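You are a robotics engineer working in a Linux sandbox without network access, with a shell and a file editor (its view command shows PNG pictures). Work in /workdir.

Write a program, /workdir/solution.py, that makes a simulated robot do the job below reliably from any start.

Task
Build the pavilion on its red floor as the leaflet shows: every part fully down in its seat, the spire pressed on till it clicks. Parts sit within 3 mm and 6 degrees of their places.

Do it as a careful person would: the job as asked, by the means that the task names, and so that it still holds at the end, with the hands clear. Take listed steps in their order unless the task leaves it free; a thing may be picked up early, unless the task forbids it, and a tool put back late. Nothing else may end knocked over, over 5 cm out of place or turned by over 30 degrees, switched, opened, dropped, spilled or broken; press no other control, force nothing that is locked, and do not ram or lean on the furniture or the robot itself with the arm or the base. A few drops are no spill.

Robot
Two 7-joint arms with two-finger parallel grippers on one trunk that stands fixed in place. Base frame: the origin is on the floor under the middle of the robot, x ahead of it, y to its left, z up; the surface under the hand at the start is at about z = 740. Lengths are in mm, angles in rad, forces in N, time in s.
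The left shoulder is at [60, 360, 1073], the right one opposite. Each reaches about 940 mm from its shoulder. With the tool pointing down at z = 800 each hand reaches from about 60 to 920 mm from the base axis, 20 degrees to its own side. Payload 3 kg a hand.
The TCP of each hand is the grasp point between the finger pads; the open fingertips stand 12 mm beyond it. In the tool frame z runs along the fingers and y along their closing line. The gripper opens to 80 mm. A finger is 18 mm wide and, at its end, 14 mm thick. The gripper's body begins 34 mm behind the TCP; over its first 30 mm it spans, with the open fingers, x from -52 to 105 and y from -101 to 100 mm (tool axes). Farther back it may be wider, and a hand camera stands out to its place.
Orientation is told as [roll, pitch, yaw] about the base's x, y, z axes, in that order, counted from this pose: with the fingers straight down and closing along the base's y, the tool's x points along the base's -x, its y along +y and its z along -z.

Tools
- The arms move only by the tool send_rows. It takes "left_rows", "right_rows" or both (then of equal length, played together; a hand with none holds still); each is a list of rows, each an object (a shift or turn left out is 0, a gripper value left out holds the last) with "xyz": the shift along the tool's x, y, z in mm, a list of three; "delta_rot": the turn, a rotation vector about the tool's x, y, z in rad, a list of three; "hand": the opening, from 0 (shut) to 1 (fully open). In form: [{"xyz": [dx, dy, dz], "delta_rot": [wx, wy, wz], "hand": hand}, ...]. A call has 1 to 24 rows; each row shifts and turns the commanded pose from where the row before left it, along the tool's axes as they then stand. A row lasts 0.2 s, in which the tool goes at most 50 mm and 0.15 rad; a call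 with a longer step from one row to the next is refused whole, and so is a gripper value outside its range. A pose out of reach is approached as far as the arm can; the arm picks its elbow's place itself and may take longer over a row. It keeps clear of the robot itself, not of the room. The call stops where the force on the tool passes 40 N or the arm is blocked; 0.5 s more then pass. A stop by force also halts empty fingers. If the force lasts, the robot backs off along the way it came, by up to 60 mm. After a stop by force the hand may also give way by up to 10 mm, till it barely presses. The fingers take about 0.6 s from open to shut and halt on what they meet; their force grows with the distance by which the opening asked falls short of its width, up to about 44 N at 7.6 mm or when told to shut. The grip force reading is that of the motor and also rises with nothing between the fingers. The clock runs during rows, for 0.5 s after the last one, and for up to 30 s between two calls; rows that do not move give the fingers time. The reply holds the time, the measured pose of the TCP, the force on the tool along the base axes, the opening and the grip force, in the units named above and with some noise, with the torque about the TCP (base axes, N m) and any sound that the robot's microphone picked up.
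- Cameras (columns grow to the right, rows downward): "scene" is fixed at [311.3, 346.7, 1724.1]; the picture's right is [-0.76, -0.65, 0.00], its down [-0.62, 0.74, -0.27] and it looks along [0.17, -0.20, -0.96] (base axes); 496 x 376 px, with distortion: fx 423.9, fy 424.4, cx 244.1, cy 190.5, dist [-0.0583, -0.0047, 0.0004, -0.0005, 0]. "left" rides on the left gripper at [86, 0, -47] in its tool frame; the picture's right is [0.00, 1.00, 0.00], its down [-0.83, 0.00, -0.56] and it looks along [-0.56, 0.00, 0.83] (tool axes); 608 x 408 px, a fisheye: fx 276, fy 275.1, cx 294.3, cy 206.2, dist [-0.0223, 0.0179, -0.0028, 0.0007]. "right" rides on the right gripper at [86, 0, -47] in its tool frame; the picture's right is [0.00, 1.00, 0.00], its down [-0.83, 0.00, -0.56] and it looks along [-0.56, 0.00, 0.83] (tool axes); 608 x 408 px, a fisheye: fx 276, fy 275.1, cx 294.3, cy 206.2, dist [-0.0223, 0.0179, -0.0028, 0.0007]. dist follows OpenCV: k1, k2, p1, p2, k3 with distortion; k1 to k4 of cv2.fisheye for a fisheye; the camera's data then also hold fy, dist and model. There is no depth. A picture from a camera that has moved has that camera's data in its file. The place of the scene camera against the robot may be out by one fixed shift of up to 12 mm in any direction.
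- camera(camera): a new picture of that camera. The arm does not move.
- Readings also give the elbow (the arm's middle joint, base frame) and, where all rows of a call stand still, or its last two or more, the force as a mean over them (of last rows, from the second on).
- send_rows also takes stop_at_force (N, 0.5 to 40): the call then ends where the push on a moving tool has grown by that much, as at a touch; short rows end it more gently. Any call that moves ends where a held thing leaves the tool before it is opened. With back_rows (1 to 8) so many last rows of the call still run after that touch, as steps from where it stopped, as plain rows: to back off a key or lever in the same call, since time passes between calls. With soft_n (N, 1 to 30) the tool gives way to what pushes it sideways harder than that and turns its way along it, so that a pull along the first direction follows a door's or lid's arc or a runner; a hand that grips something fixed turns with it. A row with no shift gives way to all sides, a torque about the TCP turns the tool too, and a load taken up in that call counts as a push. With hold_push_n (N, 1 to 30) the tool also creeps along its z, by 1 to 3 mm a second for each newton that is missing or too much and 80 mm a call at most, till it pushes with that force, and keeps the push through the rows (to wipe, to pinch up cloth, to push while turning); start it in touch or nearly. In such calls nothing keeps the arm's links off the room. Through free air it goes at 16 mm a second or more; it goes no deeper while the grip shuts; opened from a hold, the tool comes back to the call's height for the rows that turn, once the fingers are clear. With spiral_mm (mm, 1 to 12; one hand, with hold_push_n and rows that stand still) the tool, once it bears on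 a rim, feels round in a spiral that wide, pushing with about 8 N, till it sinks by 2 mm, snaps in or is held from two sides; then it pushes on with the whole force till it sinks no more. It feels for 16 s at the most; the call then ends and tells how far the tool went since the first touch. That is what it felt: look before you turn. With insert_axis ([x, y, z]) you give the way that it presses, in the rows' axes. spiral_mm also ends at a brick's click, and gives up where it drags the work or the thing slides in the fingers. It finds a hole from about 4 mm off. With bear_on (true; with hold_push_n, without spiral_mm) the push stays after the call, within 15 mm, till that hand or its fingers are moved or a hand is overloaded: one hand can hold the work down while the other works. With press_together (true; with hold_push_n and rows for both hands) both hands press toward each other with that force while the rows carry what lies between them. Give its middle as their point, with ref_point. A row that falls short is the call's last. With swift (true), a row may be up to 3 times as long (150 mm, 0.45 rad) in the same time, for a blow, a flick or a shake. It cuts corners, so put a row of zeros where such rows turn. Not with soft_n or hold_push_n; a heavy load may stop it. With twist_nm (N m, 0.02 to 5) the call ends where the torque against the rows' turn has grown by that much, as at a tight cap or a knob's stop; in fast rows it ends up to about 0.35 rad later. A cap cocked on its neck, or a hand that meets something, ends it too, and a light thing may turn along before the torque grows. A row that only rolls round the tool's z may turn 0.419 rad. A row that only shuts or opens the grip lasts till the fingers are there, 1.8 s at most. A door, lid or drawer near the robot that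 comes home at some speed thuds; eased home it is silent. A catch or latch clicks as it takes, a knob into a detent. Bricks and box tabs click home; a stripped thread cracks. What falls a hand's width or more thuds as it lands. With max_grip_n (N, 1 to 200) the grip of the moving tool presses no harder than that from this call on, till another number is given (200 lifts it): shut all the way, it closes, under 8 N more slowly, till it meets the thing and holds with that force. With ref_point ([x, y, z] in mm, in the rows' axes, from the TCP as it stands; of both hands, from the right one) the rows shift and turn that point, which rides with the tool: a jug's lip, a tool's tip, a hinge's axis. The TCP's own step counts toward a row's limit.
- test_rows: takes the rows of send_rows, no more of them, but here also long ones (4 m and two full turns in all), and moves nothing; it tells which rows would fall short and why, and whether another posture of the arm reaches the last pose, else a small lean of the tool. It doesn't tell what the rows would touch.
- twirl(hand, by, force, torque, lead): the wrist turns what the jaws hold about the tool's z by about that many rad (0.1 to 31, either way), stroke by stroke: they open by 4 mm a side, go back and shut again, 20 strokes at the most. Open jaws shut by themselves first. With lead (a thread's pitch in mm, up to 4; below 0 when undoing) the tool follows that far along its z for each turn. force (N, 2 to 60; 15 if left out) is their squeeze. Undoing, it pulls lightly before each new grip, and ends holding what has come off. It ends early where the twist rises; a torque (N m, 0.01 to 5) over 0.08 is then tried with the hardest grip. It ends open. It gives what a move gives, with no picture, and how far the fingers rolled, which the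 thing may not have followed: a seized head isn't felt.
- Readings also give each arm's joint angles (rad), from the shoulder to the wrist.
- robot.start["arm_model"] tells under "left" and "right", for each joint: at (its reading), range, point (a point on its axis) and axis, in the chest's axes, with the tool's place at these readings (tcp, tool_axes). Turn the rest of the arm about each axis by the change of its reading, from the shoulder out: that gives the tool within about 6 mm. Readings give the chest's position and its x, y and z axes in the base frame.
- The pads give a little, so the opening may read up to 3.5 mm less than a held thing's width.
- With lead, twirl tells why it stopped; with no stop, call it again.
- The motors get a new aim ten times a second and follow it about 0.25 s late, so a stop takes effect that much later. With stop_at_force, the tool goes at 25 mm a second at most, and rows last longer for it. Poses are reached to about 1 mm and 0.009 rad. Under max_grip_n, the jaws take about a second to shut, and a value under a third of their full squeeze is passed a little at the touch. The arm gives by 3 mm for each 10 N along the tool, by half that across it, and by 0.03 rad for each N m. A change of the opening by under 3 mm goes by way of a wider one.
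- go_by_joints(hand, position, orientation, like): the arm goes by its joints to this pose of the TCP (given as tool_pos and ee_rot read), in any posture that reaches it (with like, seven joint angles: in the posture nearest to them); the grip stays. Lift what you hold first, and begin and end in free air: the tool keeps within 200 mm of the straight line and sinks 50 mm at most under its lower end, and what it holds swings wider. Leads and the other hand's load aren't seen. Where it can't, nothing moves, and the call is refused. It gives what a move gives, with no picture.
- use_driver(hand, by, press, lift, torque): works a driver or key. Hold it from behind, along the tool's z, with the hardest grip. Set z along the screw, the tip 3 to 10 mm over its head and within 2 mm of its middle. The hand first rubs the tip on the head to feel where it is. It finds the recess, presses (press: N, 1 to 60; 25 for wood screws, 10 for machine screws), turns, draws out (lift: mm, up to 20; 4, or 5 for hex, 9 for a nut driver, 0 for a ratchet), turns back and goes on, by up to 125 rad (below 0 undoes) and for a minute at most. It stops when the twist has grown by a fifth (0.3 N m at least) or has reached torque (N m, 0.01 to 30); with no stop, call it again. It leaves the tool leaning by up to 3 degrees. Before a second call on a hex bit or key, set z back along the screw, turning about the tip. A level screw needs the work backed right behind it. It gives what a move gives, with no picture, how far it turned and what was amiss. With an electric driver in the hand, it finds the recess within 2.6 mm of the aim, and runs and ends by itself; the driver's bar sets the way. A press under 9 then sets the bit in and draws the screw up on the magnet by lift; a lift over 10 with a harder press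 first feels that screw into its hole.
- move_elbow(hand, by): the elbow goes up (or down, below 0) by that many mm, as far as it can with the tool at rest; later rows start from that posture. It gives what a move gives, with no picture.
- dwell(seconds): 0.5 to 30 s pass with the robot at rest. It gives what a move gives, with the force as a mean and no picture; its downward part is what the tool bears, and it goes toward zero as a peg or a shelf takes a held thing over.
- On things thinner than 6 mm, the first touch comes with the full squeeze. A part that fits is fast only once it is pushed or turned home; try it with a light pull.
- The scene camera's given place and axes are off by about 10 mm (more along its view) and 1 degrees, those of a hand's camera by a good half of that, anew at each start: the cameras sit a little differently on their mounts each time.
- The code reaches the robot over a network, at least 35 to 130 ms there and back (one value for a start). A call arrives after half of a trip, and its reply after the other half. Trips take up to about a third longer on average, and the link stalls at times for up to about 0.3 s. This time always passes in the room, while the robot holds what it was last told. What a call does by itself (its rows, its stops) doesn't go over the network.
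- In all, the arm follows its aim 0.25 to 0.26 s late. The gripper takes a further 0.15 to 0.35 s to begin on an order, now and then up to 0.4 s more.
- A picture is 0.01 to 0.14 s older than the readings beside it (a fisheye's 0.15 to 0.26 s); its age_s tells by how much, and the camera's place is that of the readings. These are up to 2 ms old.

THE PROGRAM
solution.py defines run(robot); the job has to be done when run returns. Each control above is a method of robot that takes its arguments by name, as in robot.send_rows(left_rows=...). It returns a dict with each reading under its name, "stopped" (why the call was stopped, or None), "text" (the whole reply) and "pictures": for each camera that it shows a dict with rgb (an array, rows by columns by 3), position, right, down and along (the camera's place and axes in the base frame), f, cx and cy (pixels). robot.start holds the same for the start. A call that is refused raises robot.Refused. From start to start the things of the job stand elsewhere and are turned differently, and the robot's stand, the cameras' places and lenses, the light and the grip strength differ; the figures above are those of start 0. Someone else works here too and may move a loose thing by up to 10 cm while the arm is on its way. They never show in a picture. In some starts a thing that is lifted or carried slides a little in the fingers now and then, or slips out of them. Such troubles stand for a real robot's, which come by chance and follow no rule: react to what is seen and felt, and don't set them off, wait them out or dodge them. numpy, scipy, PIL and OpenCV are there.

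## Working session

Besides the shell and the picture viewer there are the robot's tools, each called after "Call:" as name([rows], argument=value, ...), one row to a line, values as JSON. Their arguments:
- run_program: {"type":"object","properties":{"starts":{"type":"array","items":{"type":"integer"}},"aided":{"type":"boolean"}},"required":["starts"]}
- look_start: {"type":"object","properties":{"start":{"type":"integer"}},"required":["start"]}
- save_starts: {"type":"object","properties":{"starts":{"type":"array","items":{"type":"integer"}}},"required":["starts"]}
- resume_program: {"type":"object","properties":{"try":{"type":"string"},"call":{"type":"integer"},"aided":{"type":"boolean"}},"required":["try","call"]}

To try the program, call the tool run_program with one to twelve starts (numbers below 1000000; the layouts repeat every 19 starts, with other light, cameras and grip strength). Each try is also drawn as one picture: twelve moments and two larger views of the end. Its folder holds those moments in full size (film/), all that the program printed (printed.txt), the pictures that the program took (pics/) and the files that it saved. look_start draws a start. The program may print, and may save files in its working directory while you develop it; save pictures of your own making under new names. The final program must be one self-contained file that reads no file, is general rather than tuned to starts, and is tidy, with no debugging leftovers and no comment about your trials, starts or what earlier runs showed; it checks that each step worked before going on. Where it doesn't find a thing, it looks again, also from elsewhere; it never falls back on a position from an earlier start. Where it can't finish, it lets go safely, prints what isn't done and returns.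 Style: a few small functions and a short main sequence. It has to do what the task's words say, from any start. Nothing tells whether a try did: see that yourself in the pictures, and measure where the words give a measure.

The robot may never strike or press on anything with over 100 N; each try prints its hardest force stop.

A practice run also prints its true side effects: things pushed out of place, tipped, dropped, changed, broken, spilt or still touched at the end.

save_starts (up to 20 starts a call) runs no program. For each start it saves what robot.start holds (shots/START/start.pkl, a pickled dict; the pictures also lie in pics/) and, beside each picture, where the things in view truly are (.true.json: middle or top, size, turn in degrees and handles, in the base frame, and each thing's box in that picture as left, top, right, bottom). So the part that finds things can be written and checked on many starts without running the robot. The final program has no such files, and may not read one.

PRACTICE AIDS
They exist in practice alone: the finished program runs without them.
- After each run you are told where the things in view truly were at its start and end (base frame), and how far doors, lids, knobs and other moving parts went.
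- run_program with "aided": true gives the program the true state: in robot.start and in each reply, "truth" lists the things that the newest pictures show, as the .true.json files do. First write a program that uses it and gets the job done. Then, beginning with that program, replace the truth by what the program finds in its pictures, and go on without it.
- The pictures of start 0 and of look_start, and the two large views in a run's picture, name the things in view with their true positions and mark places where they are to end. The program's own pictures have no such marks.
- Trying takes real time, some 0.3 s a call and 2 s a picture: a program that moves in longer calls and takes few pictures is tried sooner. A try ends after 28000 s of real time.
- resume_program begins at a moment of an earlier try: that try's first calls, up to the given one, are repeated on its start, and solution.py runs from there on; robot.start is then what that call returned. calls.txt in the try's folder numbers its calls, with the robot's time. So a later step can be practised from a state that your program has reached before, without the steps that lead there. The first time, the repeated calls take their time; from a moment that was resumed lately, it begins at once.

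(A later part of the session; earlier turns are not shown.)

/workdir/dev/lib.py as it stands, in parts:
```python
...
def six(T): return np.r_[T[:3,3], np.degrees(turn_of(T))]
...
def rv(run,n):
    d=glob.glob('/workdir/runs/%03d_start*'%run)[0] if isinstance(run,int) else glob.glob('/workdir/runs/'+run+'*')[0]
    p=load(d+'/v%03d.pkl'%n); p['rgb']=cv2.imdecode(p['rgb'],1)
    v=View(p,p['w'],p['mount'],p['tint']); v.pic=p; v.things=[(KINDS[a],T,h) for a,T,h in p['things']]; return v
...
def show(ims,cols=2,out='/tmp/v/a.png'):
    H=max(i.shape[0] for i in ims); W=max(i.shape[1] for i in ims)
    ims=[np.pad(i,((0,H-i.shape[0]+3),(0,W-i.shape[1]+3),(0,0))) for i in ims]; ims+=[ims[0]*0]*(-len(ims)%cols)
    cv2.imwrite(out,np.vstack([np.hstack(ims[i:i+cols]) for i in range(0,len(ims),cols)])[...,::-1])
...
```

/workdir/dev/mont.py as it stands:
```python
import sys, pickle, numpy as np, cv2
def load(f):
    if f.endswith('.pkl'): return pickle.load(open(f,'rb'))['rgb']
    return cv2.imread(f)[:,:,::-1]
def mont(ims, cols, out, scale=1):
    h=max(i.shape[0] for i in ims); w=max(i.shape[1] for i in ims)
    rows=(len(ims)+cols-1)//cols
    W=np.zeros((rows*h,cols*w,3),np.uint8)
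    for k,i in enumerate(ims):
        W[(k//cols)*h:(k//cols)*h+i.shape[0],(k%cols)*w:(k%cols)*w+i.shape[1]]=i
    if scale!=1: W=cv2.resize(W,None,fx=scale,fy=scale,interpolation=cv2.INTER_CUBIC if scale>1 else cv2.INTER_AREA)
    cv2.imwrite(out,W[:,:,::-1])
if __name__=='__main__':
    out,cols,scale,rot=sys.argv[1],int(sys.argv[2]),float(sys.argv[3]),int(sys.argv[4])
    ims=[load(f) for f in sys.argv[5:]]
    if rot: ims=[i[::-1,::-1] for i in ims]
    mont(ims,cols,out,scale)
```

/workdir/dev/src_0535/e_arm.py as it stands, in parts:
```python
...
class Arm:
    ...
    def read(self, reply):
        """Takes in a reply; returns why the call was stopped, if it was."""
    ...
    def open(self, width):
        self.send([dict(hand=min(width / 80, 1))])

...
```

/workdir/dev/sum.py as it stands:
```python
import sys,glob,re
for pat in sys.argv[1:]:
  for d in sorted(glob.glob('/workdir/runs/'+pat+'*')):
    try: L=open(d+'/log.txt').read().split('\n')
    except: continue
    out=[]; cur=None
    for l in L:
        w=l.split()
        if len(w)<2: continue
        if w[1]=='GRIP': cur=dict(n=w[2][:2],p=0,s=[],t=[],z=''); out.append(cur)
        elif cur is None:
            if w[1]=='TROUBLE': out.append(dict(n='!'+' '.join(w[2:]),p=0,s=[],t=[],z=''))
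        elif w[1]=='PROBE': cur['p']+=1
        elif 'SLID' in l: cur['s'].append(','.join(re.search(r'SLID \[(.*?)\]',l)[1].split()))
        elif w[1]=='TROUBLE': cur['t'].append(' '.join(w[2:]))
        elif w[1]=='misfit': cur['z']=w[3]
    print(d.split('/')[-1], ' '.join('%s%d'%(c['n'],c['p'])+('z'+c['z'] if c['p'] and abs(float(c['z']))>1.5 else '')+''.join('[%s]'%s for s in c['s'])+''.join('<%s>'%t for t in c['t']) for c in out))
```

Call:
run_program(starts=[123,124,125,128,129,130,131,132,134,135,136,137])

```text
start 123: the program ran to its end; ended at 580 s after 331 calls; force stops 0; side effects: none; picture: runs/036_start123/film.png
truly, at the start (base frame, mm): pavilion floor middle [657.0, 228.0, 754.0], turned 147.0 degrees; foam pillar middle [710.0, 492.0, 811.0], turned -97.0 degrees; foam pillar middle [700.0, 420.0, 811.0], turned -97.0 degrees; foam pillar middle [819.0, 478.0, 811.0], turned -97.0 degrees; foam pillar middle [810.0, 406.0, 811.0], turned -97.0 degrees; foam railing middle [625.0, 503.0, 776.0], turned -97.0 degrees; foam railing middle [616.0, 431.0, 776.0], turned -97.0 degrees; flower urn middle [820.0, 270.0, 776.0], turned 36.0 degrees; pavilion roof middle [723.0, 18.0, 763.0], turned -83.0 degrees; onion dome middle [563.0, 20.0, 770.0], turned 102.0 degrees; spire middle [495.0, -97.0, 758.0], turned -168.0 degrees; leaf pair middle [522.0, -250.0, 746.0], turned -96.0 degrees; foam ladybird middle [607.0, -235.0, 749.0], turned -90.0 degrees; drying block middle [705.0, 456.0, 751.0], turned -97.0 degrees
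truly, at the end (base frame, mm): pavilion floor middle [657.0, 226.0, 754.0], turned 148.0 degrees; foam pillar middle [642.0, 298.0, 816.0], turned -122.0 degrees; foam pillar middle [674.0, 154.0, 816.0], turned -122.0 degrees; foam pillar middle [730.0, 243.0, 816.0], turned -122.0 degrees; foam pillar middle [586.0, 211.0, 816.0], turned -122.0 degrees; flower urn middle [657.0, 226.0, 789.0], turned 34.0 degrees; pavilion roof middle [658.0, 226.0, 891.0], turned -122.0 degrees; onion dome middle [658.0, 227.0, 932.0], turned 115.0 degrees; spire middle [658.0, 227.0, 970.0], turned -155.0 degrees; drying block middle [703.0, 434.0, 751.0], turned -93.0 degrees; leaflet middle [981.0, 153.0, 873.0], turned -93.0 degrees
The pavilion is built.
END 580.1 331

start 124: the program ran to its end; ended at 565 s after 327 calls; force stops 0; side effects: none; picture: runs/036_start124/film.png
truly, at the start (base frame, mm): pavilion floor middle [605.0, 190.0, 754.0], turned -72.0 degrees; foam pillar middle [607.0, 454.0, 811.0], turned -80.0 degrees; foam pillar middle [619.0, 383.0, 811.0], turned -80.0 degrees; foam pillar middle [716.0, 473.0, 811.0], turned -80.0 degrees; foam pillar middle [728.0, 402.0, 811.0], turned -80.0 degrees; foam railing middle [524.0, 440.0, 776.0], turned -80.0 degrees; foam railing middle [536.0, 369.0, 776.0], turned -80.0 degrees; flower urn middle [433.0, 57.0, 776.0], turned 99.0 degrees; pavilion roof middle [576.0, -77.0, 763.0], turned -23.0 degrees; onion dome middle [432.0, 263.0, 770.0], turned -4.0 degrees; spire middle [707.0, 57.0, 758.0], turned -15.0 degrees; drying block middle [613.0, 419.0, 751.0], turned -80.0 degrees; leaflet middle [876.0, 151.0, 873.0], turned -91.0 degrees; foam ladybird middle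 [507.0, -285.0, 749.0], turned -90.0 degrees
truly, at the end (base frame, mm): pavilion floor middle [610.0, 190.0, 754.0], turned -73.0 degrees; foam pillar middle [675.0, 156.0, 816.0], turned 17.0 degrees; foam pillar middle [545.0, 224.0, 816.0], turned -73.0 degrees; foam pillar middle [644.0, 255.0, 816.0], turned 106.0 degrees; foam pillar middle [576.0, 125.0, 816.0], turned -73.0 degrees; foam railing middle [595.0, 240.0, 781.0], turned -72.0 degrees; foam railing middle [625.0, 140.0, 781.0], turned -73.0 degrees; flower urn middle [611.0, 190.0, 789.0], turned 102.0 degrees; pavilion roof middle [610.0, 191.0, 891.0], turned -72.0 degrees; onion dome middle [610.0, 191.0, 932.0], turned -17.0 degrees; spire middle [610.0, 191.0, 970.0], turned -13.0 degrees; leaflet middle [876.0, 151.0, 873.0], turned -91.0 degrees; drying block middle [613.0, 419.0, 751.0], turned -80.0 degrees; leaf pair middle [422.0, -300.0, 746.0], turned -96.0 degrees; clock stalk middle [505.0, -500.0, 787.0], turned -90.0 degrees; seed disc middle [507.0, -375.0, 746.0], turned -90.0 degrees
The pavilion is built.
END 564.9 327

start 125: the program ran to its end; ended at 548 s after 310 calls; force stops 0; side effects: none; picture: runs/036_start125/film.png
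truly, at the start (base frame, mm): pavilion floor middle [454.0, 179.0, 754.0], turned 177.0 degrees; foam pillar middle [464.0, 402.0, 811.0], turned -83.0 degrees; foam pillar middle [473.0, 330.0, 811.0], turned -83.0 degrees; foam pillar middle [574.0, 415.0, 811.0], turned -83.0 degrees; foam pillar middle [582.0, 344.0, 811.0], turned -83.0 degrees; foam railing middle [380.0, 392.0, 776.0], turned -83.0 degrees; foam railing middle [389.0, 320.0, 776.0], turned -83.0 degrees; flower urn middle [364.0, -175.0, 776.0], turned 146.0 degrees; pavilion roof middle [552.0, -43.0, 763.0], turned 28.0 degrees; onion dome middle [624.0, 142.0, 770.0], turned 96.0 degrees; spire middle [341.0, -54.0, 758.0], turned 153.0 degrees; drying block middle [469.0, 366.0, 751.0], turned -83.0 degrees; leaflet middle [835.0, 189.0, 873.0], turned -95.0 degrees; large petal ring middle [602.0, -290.0, 745.0], turned -82.0 degrees; foam ladybird middle [457.0, -285.0, 749.0], turned -90.0 degrees
truly, at the end (base frame, mm): pavilion floor middle [453.0, 180.0, 754.0], turned 177.0 degrees; foam pillar middle [508.0, 229.0, 816.0], turned 176.0 degrees; foam pillar middle [399.0, 131.0, 816.0], turned -94.0 degrees; foam pillar middle [404.0, 235.0, 816.0], turned -94.0 degrees; foam pillar middle [502.0, 126.0, 816.0], turned -92.0 degrees; foam railing middle [401.0, 183.0, 781.0], turned 176.0 degrees; foam railing middle [505.0, 177.0, 781.0], turned -3.0 degrees; flower urn middle [453.0, 181.0, 789.0], turned 130.0 degrees; pavilion roof middle [453.0, 180.0, 891.0], turned -3.0 degrees; onion dome middle [453.0, 181.0, 932.0], turned 122.0 degrees; spire middle [453.0, 181.0, 970.0], turned 149.0 degrees; drying block middle [469.0, 366.0, 751.0], turned -83.0 degrees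; clock stalk middle [455.0, -500.0, 787.0], turned -90.0 degrees; seed disc middle [457.0, -375.0, 746.0], turned -90.0 degrees; leaf pair middle [372.0, -300.0, 746.0], turned -96.0 degrees; foam ladybird middle [457.0, -285.0, 749.0], turned -90.0 degrees
The pavilion is built.
END 547.8 310

start 128: the program ran to its end; ended at 781 s after 397 calls; force stops 0; side effects: none; picture: runs/036_start128/film.png
truly, at the start (base frame, mm): pavilion floor middle [754.0, 181.0, 754.0], turned -180.0 degrees; foam pillar middle [588.0, 437.0, 811.0], turned -81.0 degrees; foam pillar middle [599.0, 365.0, 811.0], turned -81.0 degrees; foam pillar middle [697.0, 453.0, 811.0], turned -81.0 degrees; foam pillar middle [708.0, 382.0, 811.0], turned -81.0 degrees; foam railing middle [504.0, 424.0, 776.0], turned -81.0 degrees; foam railing middle [515.0, 353.0, 776.0], turned -81.0 degrees; flower urn middle [549.0, -219.0, 776.0], turned 89.0 degrees; pavilion roof middle [569.0, -14.0, 763.0], turned -28.0 degrees; onion dome middle [536.0, 249.0, 770.0], turned -17.0 degrees; spire middle [617.0, -156.0, 758.0], turned -44.0 degrees; drying block middle [594.0, 401.0, 751.0], turned -81.0 degrees; foam ladybird middle [557.0, -285.0, 749.0], turned -90.0 degrees; leaf pair middle [472.0, -300.0, 746.0], turned -96.0 degrees; large petal ring middle [702.0, -290.0, 745.0], turned -82.0 degrees; seed disc middle [557.0, -375.0, 746.0], turned -90.0 degrees
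truly, at the end (base frame, mm): pavilion floor middle [747.0, 181.0, 754.0], turned -180.0 degrees; foam pillar middle [799.0, 234.0, 816.0], turned -90.0 degrees; foam pillar middle [695.0, 129.0, 816.0], turned -90.0 degrees; foam pillar middle [694.0, 233.0, 816.0], turned -180.0 degrees; foam pillar middle [800.0, 130.0, 816.0], turned -89.0 degrees; foam railing middle [695.0, 181.0, 781.0], turned 1.0 degrees; foam railing middle [799.0, 182.0, 781.0], turned -179.0 degrees; flower urn middle [746.0, 181.0, 789.0], turned 173.0 degrees; pavilion roof middle [746.0, 182.0, 891.0], turned 0.0 degrees; onion dome middle [746.0, 182.0, 932.0], turned 24.0 degrees; spire middle [746.0, 182.0, 970.0], turned -44.0 degrees; leaflet middle [952.0, 191.0, 873.0], turned -90.0 degrees; drying block middle [594.0, 401.0, 751.0], turned -81.0 degrees; leaf pair middle [472.0, -300.0, 746.0], turned -96.0 degrees; clock stalk middle [555.0, -500.0, 787.0], turned -90.0 degrees
Trouble: the arm was stopped on its way
The pavilion is built.
END 780.6 397

start 129: the program ran to its end; ended at 1316 s after 534 calls; force stops 0; side effects: none; picture: runs/036_start129/film.png
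truly, at the start (base frame, mm): pavilion floor middle [718.0, 249.0, 754.0], turned -26.0 degrees; foam pillar middle [617.0, 511.0, 811.0], turned -90.0 degrees; foam pillar middle [617.0, 439.0, 811.0], turned -90.0 degrees; foam pillar middle [727.0, 512.0, 811.0], turned -90.0 degrees; foam pillar middle [727.0, 440.0, 811.0], turned -90.0 degrees; foam railing middle [532.0, 510.0, 776.0], turned -90.0 degrees; foam railing middle [532.0, 438.0, 776.0], turned -90.0 degrees; flower urn middle [540.0, 227.0, 776.0], turned 11.0 degrees; pavilion roof middle [672.0, -34.0, 763.0], turned 30.0 degrees; onion dome middle [547.0, 141.0, 770.0], turned -99.0 degrees; spire middle [469.0, 246.0, 758.0], turned -91.0 degrees; drying block middle [617.0, 475.0, 751.0], turned -90.0 degrees; foam ladybird middle [557.0, -235.0, 749.0], turned -90.0 degrees; large petal ring middle [702.0, -240.0, 745.0], turned -82.0 degrees; leaf pair middle [472.0, -250.0, 746.0], turned -96.0 degrees; seed disc middle [557.0, -325.0, 746.0], turned -90.0 degrees
truly, at the end (base frame, mm): pavilion floor middle [689.0, 272.0, 754.0], turned -39.0 degrees; foam pillar middle [762.0, 278.0, 816.0], turned 51.0 degrees; foam pillar middle [616.0, 265.0, 816.0], turned -129.0 degrees; foam pillar middle [682.0, 345.0, 816.0], turned 50.0 degrees; foam pillar middle [697.0, 198.0, 816.0], turned -129.0 degrees; foam railing middle [649.0, 305.0, 781.0], turned -39.0 degrees; flower urn middle [689.0, 272.0, 789.0], turned 2.0 degrees; pavilion roof middle [690.0, 272.0, 891.0], turned 50.0 degrees; onion dome middle [690.0, 271.0, 932.0], turned -94.0 degrees; spire middle [690.0, 271.0, 970.0], turned -86.0 degrees; leaflet middle [959.0, 203.0, 873.0], turned -94.0 degrees; drying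 block middle [616.0, 453.0, 751.0], turned -86.0 degrees; clock stalk middle [555.0, -450.0, 787.0], turned -90.0 degrees
Trouble: the pillar does not sit right
Trouble: the pillar is not to be found
Trouble: the arm was stopped on its way
The pavilion is built.
END 1316.2 534

start 130: the program ran to its end; ended at 541 s after 324 calls; force stops 0; side effects: none; picture: runs/036_start130/film.png
truly, at the start (base frame, mm): pavilion floor middle [722.0, 189.0, 754.0], turned 22.0 degrees; foam pillar middle [635.0, 450.0, 811.0], turned -83.0 degrees; foam pillar middle [643.0, 379.0, 811.0], turned -83.0 degrees; foam pillar middle [744.0, 463.0, 811.0], turned -83.0 degrees; foam pillar middle [753.0, 392.0, 811.0], turned -83.0 degrees; foam railing middle [550.0, 440.0, 776.0], turned -83.0 degrees; foam railing middle [559.0, 369.0, 776.0], turned -83.0 degrees; flower urn middle [508.0, -173.0, 776.0], turned 143.0 degrees; pavilion roof middle [675.0, -41.0, 763.0], turned 116.0 degrees; onion dome middle [517.0, 240.0, 770.0], turned 173.0 degrees; spire middle [508.0, -77.0, 758.0], turned -51.0 degrees; foam ladybird middle [557.0, -285.0, 749.0], turned -90.0 degrees; leaf pair middle [472.0, -300.0, 746.0], turned -96.0 degrees; drying block middle [639.0, 415.0, 751.0], turned -83.0 degrees; large petal ring middle [702.0, -290.0, 745.0], turned -82.0 degrees
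truly, at the end (base frame, mm): pavilion floor middle [723.0, 187.0, 754.0], turned 21.0 degrees; foam pillar middle [693.0, 120.0, 816.0], turned -69.0 degrees; foam pillar middle [753.0, 254.0, 816.0], turned -69.0 degrees; foam pillar middle [790.0, 157.0, 816.0], turned -69.0 degrees; foam pillar middle [656.0, 218.0, 816.0], turned -69.0 degrees; foam railing middle [772.0, 206.0, 781.0], turned -159.0 degrees; foam railing middle [675.0, 168.0, 781.0], turned -159.0 degrees; flower urn middle [723.0, 187.0, 789.0], turned 149.0 degrees; pavilion roof middle [723.0, 187.0, 891.0], turned 111.0 degrees; onion dome middle [724.0, 188.0, 932.0], turned 150.0 degrees; spire middle [724.0, 188.0, 970.0], turned -45.0 degrees; leaflet middle [954.0, 81.0, 873.0], turned -91.0 degrees; drying block middle [639.0, 415.0, 751.0], turned -83.0 degrees; leaf pair middle [472.0, -300.0, 746.0], turned -96.0 degrees; clock stalk middle [555.0, -500.0, 787.0], turned -90.0 degrees
The pavilion is built.
END 541.3 324

start 131: the program ran to its end; ended at 862 s after 332 calls; force stops 0; side effects: none; picture: runs/036_start131/film.png
truly, at the start (base frame, mm): pavilion floor middle [672.0, 247.0, 754.0], turned -158.0 degrees; foam pillar middle [680.0, 486.0, 811.0], turned -82.0 degrees; foam pillar middle [690.0, 415.0, 811.0], turned -82.0 degrees; foam pillar middle [788.0, 502.0, 811.0], turned -82.0 degrees; foam pillar middle [799.0, 431.0, 811.0], turned -82.0 degrees; foam railing middle [596.0, 474.0, 776.0], turned -82.0 degrees; foam railing middle [606.0, 403.0, 776.0], turned -82.0 degrees; flower urn middle [524.0, 18.0, 776.0], turned 176.0 degrees; pavilion roof middle [798.0, -38.0, 763.0], turned -164.0 degrees; onion dome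 middle [501.0, 228.0, 770.0], turned -157.0 degrees; spire middle [673.0, -26.0, 758.0], turned 117.0 degrees; foam ladybird middle [607.0, -235.0, 749.0], turned -90.0 degrees; leaf pair middle [522.0, -250.0, 746.0], turned -96.0 degrees; seed disc middle [607.0, -325.0, 746.0], turned -90.0 degrees; large petal ring middle [752.0, -240.0, 745.0], turned -82.0 degrees; drying block middle [685.0, 451.0, 751.0], turned -82.0 degrees
truly, at the end (base frame, mm): pavilion floor middle [672.0, 248.0, 754.0], turned -158.0 degrees; foam pillar middle [644.0, 180.0, 816.0], turned -68.0 degrees; foam pillar middle [700.0, 316.0, 816.0], turned -68.0 degrees; foam pillar middle [740.0, 219.0, 816.0], turned -68.0 degrees; foam pillar middle [605.0, 276.0, 816.0], turned -67.0 degrees; foam railing middle [720.0, 268.0, 781.0], turned -158.0 degrees; foam railing middle [624.0, 228.0, 781.0], turned -158.0 degrees; flower urn middle [672.0, 248.0, 789.0], turned 171.0 degrees; pavilion roof middle [896.0, -59.0, 763.0], turned -173.0 degrees; onion dome middle [501.0, 228.0, 770.0], turned -157.0 degrees; spire middle [673.0, -26.0, 758.0], turned 117.0 degrees; leaflet middle [1005.0, 273.0, 873.0], turned -90.0 degrees
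Trouble: the roof is not where it was
Trouble: the hand has no room for the roof
Trouble: the hand has no room for the roof
Trouble: the hand has no room for the roof
Trouble: the hand has no room for the roof
Trouble: the hand has no room for the roof
Trouble: the hand has no room for the roof
Trouble: the hand has no room for the roof
Not done: the roof and what follows it are not in place
END 862.0 332

start 132: the program ran to its end; ended at 553 s after 317 calls; force stops 0; side effects: none; picture: runs/036_start132/film.png
truly, at the start (base frame, mm): pavilion floor middle [513.0, 172.0, 754.0], turned 79.0 degrees; foam pillar middle [488.0, 411.0, 811.0], turned -84.0 degrees; foam pillar middle [496.0, 339.0, 811.0], turned -84.0 degrees; foam pillar middle [598.0, 422.0, 811.0], turned -84.0 degrees; foam pillar middle [605.0, 351.0, 811.0], turned -84.0 degrees; foam railing middle [404.0, 402.0, 776.0], turned -84.0 degrees; foam railing middle [411.0, 330.0, 776.0], turned -84.0 degrees; flower urn middle [356.0, -148.0, 776.0], turned 82.0 degrees; pavilion roof middle [666.0, -83.0, 763.0], turned 80.0 degrees; onion dome middle [451.0, -68.0, 770.0], turned -166.0 degrees; spire middle [421.0, 48.0, 758.0], turned 123.0 degrees; drying block middle [492.0, 375.0, 751.0], turned -84.0 degrees; foam ladybird middle [457.0, -285.0, 749.0], turned -90.0 degrees; large petal ring middle [602.0, -290.0, 745.0], turned -82.0 degrees; leaf pair middle [372.0, -300.0, 746.0], turned -96.0 degrees; seed disc middle [457.0, -375.0, 746.0], turned -90.0 degrees
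truly, at the end (base frame, mm): pavilion floor middle [514.0, 173.0, 754.0], turned 78.0 degrees; foam pillar middle [555.0, 112.0, 816.0], turned 78.0 degrees; foam pillar middle [474.0, 235.0, 816.0], turned -102.0 degrees; foam pillar middle [576.0, 213.0, 816.0], turned -102.0 degrees; foam pillar middle [452.0, 134.0, 816.0], turned -102.0 degrees; foam railing middle [524.0, 224.0, 781.0], turned -102.0 degrees; foam railing middle [504.0, 122.0, 781.0], turned -102.0 degrees; flower urn middle [514.0, 174.0, 789.0], turned 84.0 degrees; pavilion roof middle [514.0, 174.0, 891.0], turned 78.0 degrees; onion dome middle [514.0, 174.0, 932.0], turned 138.0 degrees; spire middle [514.0, 174.0, 970.0], turned 148.0 degrees; clock stalk middle [455.0, -500.0, 787.0], turned -90.0 degrees; drying block middle [492.0, 375.0, 751.0], turned -84.0 degrees; seed disc middle [457.0, -375.0, 746.0], turned -90.0 degrees; leaf pair middle [372.0, -300.0, 746.0], turned -96.0 degrees; leaflet middle [836.0, 273.0, 873.0], turned -87.0 degrees
The pavilion is built.
END 553.0 317

start 134: the program ran to its end; ended at 579 s after 362 calls; force stops 0; side effects: none; picture: runs/036_start134/film.png
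truly, at the start (base frame, mm): pavilion floor middle [657.0, 224.0, 754.0], turned -142.0 degrees; foam pillar middle [627.0, 471.0, 811.0], turned -97.0 degrees; foam pillar middle [618.0, 400.0, 811.0], turned -97.0 degrees; foam pillar middle [736.0, 457.0, 811.0], turned -97.0 degrees; foam pillar middle [727.0, 386.0, 811.0], turned -97.0 degrees; foam railing middle [543.0, 482.0, 776.0], turned -97.0 degrees; foam railing middle [534.0, 410.0, 776.0], turned -97.0 degrees; flower urn middle [460.0, 260.0, 776.0], turned 124.0 degrees; pavilion roof middle [766.0, -31.0, 763.0], turned 86.0 degrees; onion dome middle [558.0, 55.0, 770.0], turned 79.0 degrees; spire middle [575.0, -13.0, 758.0], turned 131.0 degrees; drying block middle [623.0, 435.0, 751.0], turned -97.0 degrees; foam ladybird middle [557.0, -235.0, 749.0], turned -90.0 degrees; leaf pair middle [472.0, -250.0, 746.0], turned -96.0 degrees; large petal ring middle [702.0, -240.0, 745.0], turned -82.0 degrees; seed disc middle [557.0, -325.0, 746.0], turned -90.0 degrees
truly, at the end (base frame, mm): pavilion floor middle [662.0, 221.0, 754.0], turned -142.0 degrees; foam pillar middle [735.0, 212.0, 816.0], turned -52.0 degrees; foam pillar middle [589.0, 230.0, 816.0], turned -52.0 degrees; foam pillar middle [652.0, 149.0, 816.0], turned -52.0 degrees; foam pillar middle [671.0, 294.0, 816.0], turned -52.0 degrees; foam railing middle [702.0, 253.0, 781.0], turned -142.0 degrees; foam railing middle [620.0, 190.0, 781.0], turned -143.0 degrees; flower urn middle [661.0, 222.0, 789.0], turned 116.0 degrees; pavilion roof middle [661.0, 220.0, 891.0], turned 37.0 degrees; onion dome middle [662.0, 220.0, 932.0], turned 116.0 degrees; spire middle [662.0, 220.0, 970.0], turned 122.0 degrees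; leaflet middle [936.0, 314.0, 873.0], turned -103.0 degrees; drying block middle [623.0, 435.0, 751.0], turned -97.0 degrees; clock stalk middle [555.0, -450.0, 787.0], turned -90.0 degrees
The pavilion is built.
END 579.4 362

start 135: the program ran to its end; ended at 529 s after 312 calls; force stops 0; side effects: none; picture: runs/036_start135/film.png
truly, at the start (base frame, mm): pavilion floor middle [650.0, 234.0, 754.0], turned -174.0 degrees; foam pillar middle [633.0, 502.0, 811.0], turned -123.0 degrees; foam pillar middle [594.0, 442.0, 811.0], turned -123.0 degrees; foam pillar middle [725.0, 442.0, 811.0], turned -123.0 degrees; foam pillar middle [686.0, 382.0, 811.0], turned -123.0 degrees; foam railing middle [562.0, 548.0, 776.0], turned -123.0 degrees; foam railing middle [523.0, 488.0, 776.0], turned -123.0 degrees; flower urn middle [461.0, 137.0, 776.0], turned 94.0 degrees; pavilion roof middle [721.0, 19.0, 763.0], turned -111.0 degrees; onion dome middle [501.0, 7.0, 770.0], turned -140.0 degrees; spire middle [560.0, 72.0, 758.0], turned 116.0 degrees; foam ladybird middle [557.0, -185.0, 749.0], turned -90.0 degrees; leaf pair middle [472.0, -200.0, 746.0], turned -96.0 degrees; drying block middle [613.0, 472.0, 751.0], turned -123.0 degrees; large petal ring middle [702.0, -190.0, 745.0], turned -82.0 degrees; seed disc middle [557.0, -275.0, 746.0], turned -90.0 degrees
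truly, at the end (base frame, mm): pavilion floor middle [649.0, 232.0, 754.0], turned -174.0 degrees; foam pillar middle [706.0, 186.0, 816.0], turned -84.0 degrees; foam pillar middle [592.0, 278.0, 816.0], turned -85.0 degrees; foam pillar middle [603.0, 175.0, 816.0], turned -175.0 degrees; foam pillar middle [695.0, 289.0, 816.0], turned -174.0 degrees; foam railing middle [701.0, 237.0, 781.0], turned 6.0 degrees; foam railing middle [598.0, 226.0, 781.0], turned -174.0 degrees; flower urn middle [649.0, 232.0, 789.0], turned 71.0 degrees; pavilion roof middle [649.0, 231.0, 891.0], turned -84.0 degrees; onion dome middle [649.0, 231.0, 932.0], turned -89.0 degrees; spire middle [649.0, 231.0, 970.0], turned 121.0 degrees; leaflet middle [909.0, 357.0, 873.0], turned -96.0 degrees; drying block middle [613.0, 472.0, 751.0], turned -123.0 degrees
The pavilion is built.
END 528.9 312

start 136: the program ran to its end; ended at 511 s after 312 calls; force stops 0; side effects: none; picture: runs/036_start136/film.png
truly, at the start (base frame, mm): pavilion floor middle [694.0, 172.0, 754.0], turned -87.0 degrees; foam pillar middle [575.0, 438.0, 811.0], turned -80.0 degrees; foam pillar middle [587.0, 367.0, 811.0], turned -80.0 degrees; foam pillar middle [683.0, 458.0, 811.0], turned -80.0 degrees; foam pillar middle [696.0, 387.0, 811.0], turned -80.0 degrees; foam railing middle [491.0, 423.0, 776.0], turned -80.0 degrees; foam railing middle [504.0, 352.0, 776.0], turned -80.0 degrees; flower urn middle [493.0, 24.0, 776.0], turned 44.0 degrees; pavilion roof middle [696.0, -68.0, 763.0], turned -115.0 degrees; onion dome middle [564.0, 231.0, 770.0], turned -87.0 degrees; spire middle [554.0, 128.0, 758.0], turned -40.0 degrees; drying block middle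 [581.0, 403.0, 751.0], turned -80.0 degrees; leaflet middle [947.0, 147.0, 873.0], turned -92.0 degrees; large petal ring middle [702.0, -290.0, 745.0], turned -82.0 degrees; foam ladybird middle [557.0, -285.0, 749.0], turned -90.0 degrees; leaf pair middle [472.0, -300.0, 746.0], turned -96.0 degrees
truly, at the end (base frame, mm): pavilion floor middle [694.0, 172.0, 754.0], turned -88.0 degrees; foam pillar middle [748.0, 122.0, 816.0], turned -88.0 degrees; foam pillar middle [640.0, 222.0, 816.0], turned -88.0 degrees; foam pillar middle [744.0, 226.0, 816.0], turned 92.0 degrees; foam pillar middle [644.0, 117.0, 816.0], turned -88.0 degrees; foam railing middle [693.0, 224.0, 781.0], turned -88.0 degrees; foam railing middle [697.0, 120.0, 781.0], turned -88.0 degrees; flower urn middle [694.0, 172.0, 789.0], turned 47.0 degrees; pavilion roof middle [695.0, 172.0, 891.0], turned -88.0 degrees; onion dome middle [695.0, 171.0, 932.0], turned -175.0 degrees; spire middle [695.0, 171.0, 970.0], turned -37.0 degrees; leaflet middle [947.0, 147.0, 873.0], turned -92.0 degrees; drying block middle [581.0, 403.0, 751.0], turned -80.0 degrees; leaf pair middle [472.0, -300.0, 746.0], turned -96.0 degrees; clock stalk middle [555.0, -500.0, 787.0], turned -90.0 degrees; seed disc middle [557.0, -375.0, 746.0], turned -90.0 degrees
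The pavilion is built.
END 511.2 311

start 137: the program ran to its end; ended at 1428 s after 646 calls; force stops 0; side effects: none; picture: runs/036_start137/film.png
truly, at the start (base frame, mm): pavilion floor middle [705.0, 204.0, 754.0], turned -80.0 degrees; foam pillar middle [696.0, 448.0, 811.0], turned -83.0 degrees; foam pillar middle [705.0, 377.0, 811.0], turned -83.0 degrees; foam pillar middle [806.0, 462.0, 811.0], turned -83.0 degrees; foam pillar middle [814.0, 390.0, 811.0], turned -83.0 degrees; foam railing middle [612.0, 438.0, 776.0], turned -83.0 degrees; foam railing middle [621.0, 367.0, 776.0], turned -83.0 degrees; flower urn middle [569.0, 141.0, 776.0], turned 104.0 degrees; pavilion roof middle [773.0, -32.0, 763.0], turned 49.0 degrees; onion dome middle [595.0, -197.0, 770.0], turned 177.0 degrees; spire middle [632.0, -16.0, 758.0], turned 140.0 degrees; foam ladybird middle [607.0, -285.0, 749.0], turned -90.0 degrees; leaf pair middle [522.0, -300.0, 746.0], turned -96.0 degrees; drying block middle [701.0, 413.0, 751.0], turned -83.0 degrees; large petal ring middle [752.0, -290.0, 745.0], turned -82.0 degrees; seed disc middle [607.0, -375.0, 746.0], turned -90.0 degrees
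truly, at the end (base frame, mm): pavilion floor middle [699.0, 196.0, 754.0], turned -81.0 degrees; foam pillar middle [759.0, 153.0, 816.0], turned 9.0 degrees; foam pillar middle [639.0, 239.0, 816.0], turned -81.0 degrees; foam pillar middle [742.0, 255.0, 816.0], turned -81.0 degrees; foam pillar middle [656.0, 137.0, 816.0], turned 99.0 degrees; foam railing middle [690.0, 247.0, 781.0], turned -81.0 degrees; foam railing middle [707.0, 145.0, 781.0], turned -81.0 degrees; flower urn middle [699.0, 196.0, 789.0], turned 104.0 degrees; pavilion roof middle [699.0, 196.0, 891.0], turned 9.0 degrees; onion dome middle [698.0, 196.0, 932.0], turned 141.0 degrees; spire middle [698.0, 196.0, 970.0], turned 133.0 degrees; drying block middle [701.0, 413.0, 751.0], turned -83.0 degrees; leaflet middle [1006.0, 77.0, 873.0], turned -90.0 degrees
Trouble: the pillar does not sit right
Trouble: the pillar is not to be found
Trouble: the pillar does not go into its seat
Trouble: the pillar does not go into its seat
Trouble: the roof is not where it was
The pavilion is built.
END 1427.7 646
```

```bash
cd /workdir; python dev/sum.py 036 | cut -c1-330; for s in 128 129; do echo == $s; grep -B6 -A3 "stopped on its way" runs/036_start$s/log.txt | cut -c1-220; done
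```

```text
036_start123 ur1 ra0 ra1 ra1 pi1 pi1 pi1 pi1 ro1 do1 sp1
036_start124 ur1 ra4 ra2 pi1 pi1[-0.9,0.2,0.7] pi1 pi1 ro1 do1 sp1z-2.2[-2.1,-0.1,0.5]
036_start125 ur1 ra1 ra2 pi1 pi1 pi1 pi1 ro1 do1 sp1
036_start128 ur0<the arm was stopped on its way> ur0 ur1 ur0 ra1 ra1 pi1[-0.2,-0.2,4.3] pi1 pi1 pi1 ro1 do1 sp1
036_start129 ur1 ra0 ra2 ra2 pi1 pi1 pi1 pi1[0.3,1.3,4.4]<the pillar does not sit right><the pillar is not to be found> pi0 pi1 ro0<the arm was stopped on its way> ro1 do1 sp1
036_start130 ur1 ra2 ra1 pi1 pi1 pi1 pi2 ro1 do1 sp1
036_start131 ur1 ra1 ra1 pi1 pi1 pi1 pi1 ro0<the roof is not where it was> ro0<the hand has no room for the roof> ro0<the hand has no room for the roof> ro0<the hand has no room for the roof> ro0<the hand has no room for the roof> ro0<the hand has no room for the roof> ro0<the hand has no room for the roof> ro0<the hand has no r
036_start132 ur1 ra1 ra1 pi1 pi1 pi1 pi1 ro1 do1 sp1
036_start134 ur1 ra4[2.2,-0.3,-1.] ra8z1.9[2.2,-0.3,-1.6] pi1 pi1 pi1 pi1[0.7,-0.7,4.3] ro1 do1 sp1
036_start135 ur1 ra1 ra1 pi1 pi1 pi1 pi1 ro1 do1 sp1
036_start136 ur1 ra1 ra1 pi1 pi1 pi1 pi1 ro1 do1 sp1
036_start137 ur1 ur0 ra1 ra1 pi1 pi2[1.3,2.3,2.4]<the pillar does not sit right><the pillar is not to be found> pi0 pi0[0.4,-0.,0.4] pi1 pi1 pi16z13.6[-0.1,0.1,2.3]<the pillar does not go into its seat><the pillar does not go into its seat> pi1[-1.1,0.7,3.2] ro0<the roof is not where it was> ro1[0.1,-0.,1.9] do1 sp1
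== 128
  82   v11 spot urn 0.84 d [-0.2 -0.4  0.   0.   0.   0. ] [ 548.9 -220.1  740. ]
  86   closed 35.2 [ 0.1  0.2 -0.4]
  86   v12 spot urn 0.86 d [0.1 0.4 0.  0.  0.  0. ] [ 549.  -219.8  740. ]
  89   v13 held urn
  94   REPLY the held thing left the tool; the  [] F [ 0.4  0.6 -0.1] w 10.6
  94   swing [753.9 180.7 866. ] err 0.7
  94 TROUBLE the arm was stopped on its way
 104   swing [ 480.  300. 1080.] err 0.6
 107   swing [ 480.  100. 1080.] err 0.9
 112   swing [ 480. -100. 1080.] err 1.1
== 129
1096   v146 spot roof 0.93 d [0.2 0.3 0.  0.  0.  0.1] [672.7 -33.9 740. ]
1101   closed 51.5 [ 0.3 -0.4 -0.9]
1101   v147 spot roof 0.90 d [ 0.1 -0.1  0.   0.   0.  -0. ] [672.7 -34.  740. ]
1104   v148 held roof
1108   REPLY the held thing left the tool; the  [] F [0.5 0.1 0.2] w 0.0
1108   swing [672.4 -34.5 958.8] err 129.7
1108 TROUBLE the arm was stopped on its way
1120   swing [ 480.  300. 1080.] err 0.4
1123   swing [ 480.  100. 1080.] err 0.6
1126   swing [ 480. -100. 1080.] err 0.8
```

```bash
cd /workdir; n=$(grep -n "does not sit right" runs/036_start129/log.txt | head -1 | cut -d: -f1); sed -n "$((n-22)),$((n+75))p" runs/036_start129/log.txt | grep -v swing | cut -c1-200
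```

```text
 422   v73 spot pillar 0.76 d [-0.4  1.4  0.   0.   0.   0.8] [722.6 497.7 748. ]
 425   v74 spot pillar 0.82 d [ 0.2  0.1  0.   0.   0.  -0.1] [722.8 497.8 748. ]
 429   v75 spot pillar 0.96 d [-0.2 -0.2  0.   0.   0.  -0.6] [722.6 497.6 748. ]
 434   closed 18.2 [-0.6 -0.3 -0.8]
 434   v76 spot pillar 0.96 d [ 0.  0.  0.  0.  0. -0.] [722.6 497.6 748. ]
 437   v77 held pillar SLID [0.3 1.3 4.4] [-0.7  0.2 -0. ]
 443   v78 held pillar
 443   v78 spot floor 0.88 d [-1.5  0.1  0.   0.   0.  -0.6] [718.3 250.7 740. ]
 443   misfit 0.89 35.4 0.008 [-0.8  0.3]
 447   v79 held pillar
 447   v79 spot floor 0.86 d [0.4 0.3 0.  0.  0.  0.5] [718.7 251.  740. ]
 447   misfit 1.70 10.4 0.005 [-1.5  0.8]
 450   v80 held pillar
 450   v80 spot floor 0.81 d [0.2 0.  0.  0.  0.  0.1] [718.9 251.1 740. ]
 450   misfit 1.35 1.9 0.006 [-0.3  1.3]
 453   PROBE F [-0.5 -0.3  0.6] [ 0.2  0.6 -0.4]
 456   REPLY the force on the tool changed by a [] F [-1.   1.1 -0.6] w 17.9
 456   misfit 1.65 -0.0 0.005 [ 1.4 -0.9]
 460   v81 spot floor 0.86 d [-2.5 -1.1  0.   0.   0.   0.9] [716.4 250.  740. ]
 460   v81 spot pillar 0.27 d [-3.3 -1.8  0.   0.   0.   0.1] [688.4 317.5 753. ]
 460 TROUBLE the pillar does not sit right
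 515 find floor False [716.4 250.0 740.0|0.0 0.0 154.6]
 515 find block True [616.0 452.7 740.0|0.0 0.0 -85.7]
 515 find roof True [672.3 -34.3 740.0|0.0 0.0 30.2]
 515 find dome True [546.7 140.4 740.0|0.0 0.0 0.0]
 515 find spire True [468.5 246.0 740.0|0.0 0.0 0.0]
 552 find floor False [716.4 250.0 740.0|0.0 0.0 154.6]
 552   spots [[728.0, 573.0, 754.0], [636.0, 569.0, 760.0], [639.0, 415.0, 883.0], [694.0, 526.0, 815.0]]
 584    toppled_fits [96]
 584    standing_fits [96] ('0.13', '[785.2 583.4 740.0|0.0 0.0 39.3]')
 597    toppled_fits [97] ('0.36', '[729.7 574.9 761.5|-127.1 -4.6 114.6]')
 597    standing_fits [97] ('0.13', '[683.7 588.9 740.0|0.0 0.0 34.4]')
 614    toppled_fits [98, 99, 100]
 614    standing_fits [98, 99, 100] ('0.25', '[654.8 383.2 740.0|0.0 0.0 0.7]')
 643    toppled_fits [101, 102] ('0.22', '[706.6 540.5 741.5|-31.2 -11.1 156.2]')
 643    standing_fits [101, 102] ('0.17', '[710.0 540.0 740.0|0.0 0.0 16.9]')
 643   spots [[372.0, 456.0, 794.0], [596.0, 573.0, 756.0], [765.0, 573.0, 754.0], [415.0, 559.0, 765.0]]
 686    toppled_fits [103, 104, 105] ('0.18', '[411.3 436.9 740.8|-34.6 7.8 86.1]')
 686    standing_fits [103, 104, 105] ('0.11', '[400.0 491.4 740.0|0.0 0.0 45.8]')
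 701    toppled_fits [106] ('0.20', '[559.4 547.4 807.0|-53.5 109.5 16.3]')
 701    standing_fits [106] ('0.12', '[637.2 588.4 740.0|0.0 0.0 19.8]')
 710    toppled_fits [107]
 710    standing_fits [107] ('0.13', '[816.0 572.0 740.0|0.0 0.0 36.5]')
 725    toppled_fits [108] ('0.33', '[405.1 465.5 768.0|-85.5 53.1 47.3]')
 725    standing_fits [108] ('0.14', '[402.8 513.6 740.0|0.0 0.0 24.4]')
 725 TROUBLE the pillar is not to be found
 750 find floor True [688.9 272.0 740.0|0.0 0.0 140.8]
 750 find block True [616.0 452.9 740.0|0.0 0.0 -85.7]
 750 find roof True [672.2 -34.3 740.0|0.0 0.0 30.1]
 750 find dome True [546.7 140.7 740.0|0.0 0.0 -0.2]
 750 find spire True [469.0 246.2 740.0|0.0 0.0 0.0]
 750   spots [[714.0, 573.0, 756.0], [819.0, 572.0, 752.0], [615.0, 550.0, 786.0], [822.0, 408.0, 927.0]]
 782    toppled_fits [113]
 782    standing_fits [113] ('0.17', '[774.3 588.5 740.0|0.0 0.0 50.4]')
 794    toppled_fits [114] ('0.44', '[859.5 579.3 756.1|-110.5 -26.4 116.7]')
```

```bash
cd /workdir; cat > /tmp/s.py <<'EOF'
exec(open('/workdir/dev/lib.py').read())
ims=[]
for n in (80,81,82,83,84,85):
    v=rv('036_start129',n); ims.append(np.ascontiguousarray(v.pic['rgb'][::-1,::-1])); print(n,six(v.tool),v.pic['w'])
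show(ims,2)
EOF
python /tmp/s.py;  awk '$1>=456 && $1<=515' runs/036_start129/log.txt | cut -c1-150; grep -n " 45[0-9]\.\| 46[0-9]\." runs/036_start129/calls.txt | cut -c1-200 | head -20
```

```text
80 [ 696.33  321.06  874.16  -84.61 -158.19    1.1 ] 17.9
81 [ 694.24  321.37  916.77  -84.61 -158.2     1.08] 31.6
82 [ 480.34  299.92 1080.24    0.16 -168.39    0.05] 44.0
83 [ 480.14  101.35 1080.05    0.09 -168.4     0.05] 44.0
84 [ 480.34  -98.72 1080.15    0.1  -168.4     0.02] 44.0
85 [ 560.52  329.3  1050.54   98.64 -144.82    5.37] 44.0
 456   REPLY the force on the tool changed by a [] F [-1.   1.1 -0.6] w 17.9
 456   misfit 1.65 -0.0 0.005 [ 1.4 -0.9]
 460   v81 spot floor 0.86 d [-2.5 -1.1  0.   0.   0.   0.9] [716.4 250.  740. ]
 460   v81 spot pillar 0.27 d [-3.3 -1.8  0.   0.   0.   0.1] [688.4 317.5 753. ]
 460 TROUBLE the pillar does not sit right
 469   swing [ 480.  300. 1080.] err 0.2
 473   swing [ 480.  100. 1080.] err 1.4
 476   swing [ 480. -100. 1080.] err 0.4
 481   swing [ 560.  330. 1050.] err 0.6
 500   swing [694.3 169.5 941.1] err 1.0
 504   swing [633.3 249.6 941.1] err 1.1
 510   swing [694.3 169.5 941.1] err 0.7
 515   swing [633.3 249.6 941.1] err 0.7
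 515 find floor False [716.4 250.0 740.0|0.0 0.0 154.6]
 515 find block True [616.0 452.7 740.0|0.0 0.0 -85.7]
 515 find roof True [672.3 -34.3 740.0|0.0 0.0 30.2]
 515 find dome True [546.7 140.4 740.0|0.0 0.0 0.0]
 515 find spire True [468.5 246.0 740.0|0.0 0.0 0.0]
241:241 450.2 s camera
242:242 452.6 s send_rows
243:243 453.4 s send_rows
244:244 456.0 s send_rows
245:245 457.2 s send_rows
246:246 458.1 s send_rows
247:247 459.9 s send_rows
248:248 460.4 s camera
249:249 461.8 s send_rows
250:250 465.7 s send_rows
251:251 469.1 s go_by_joints
252:252 469.6 s camera
```

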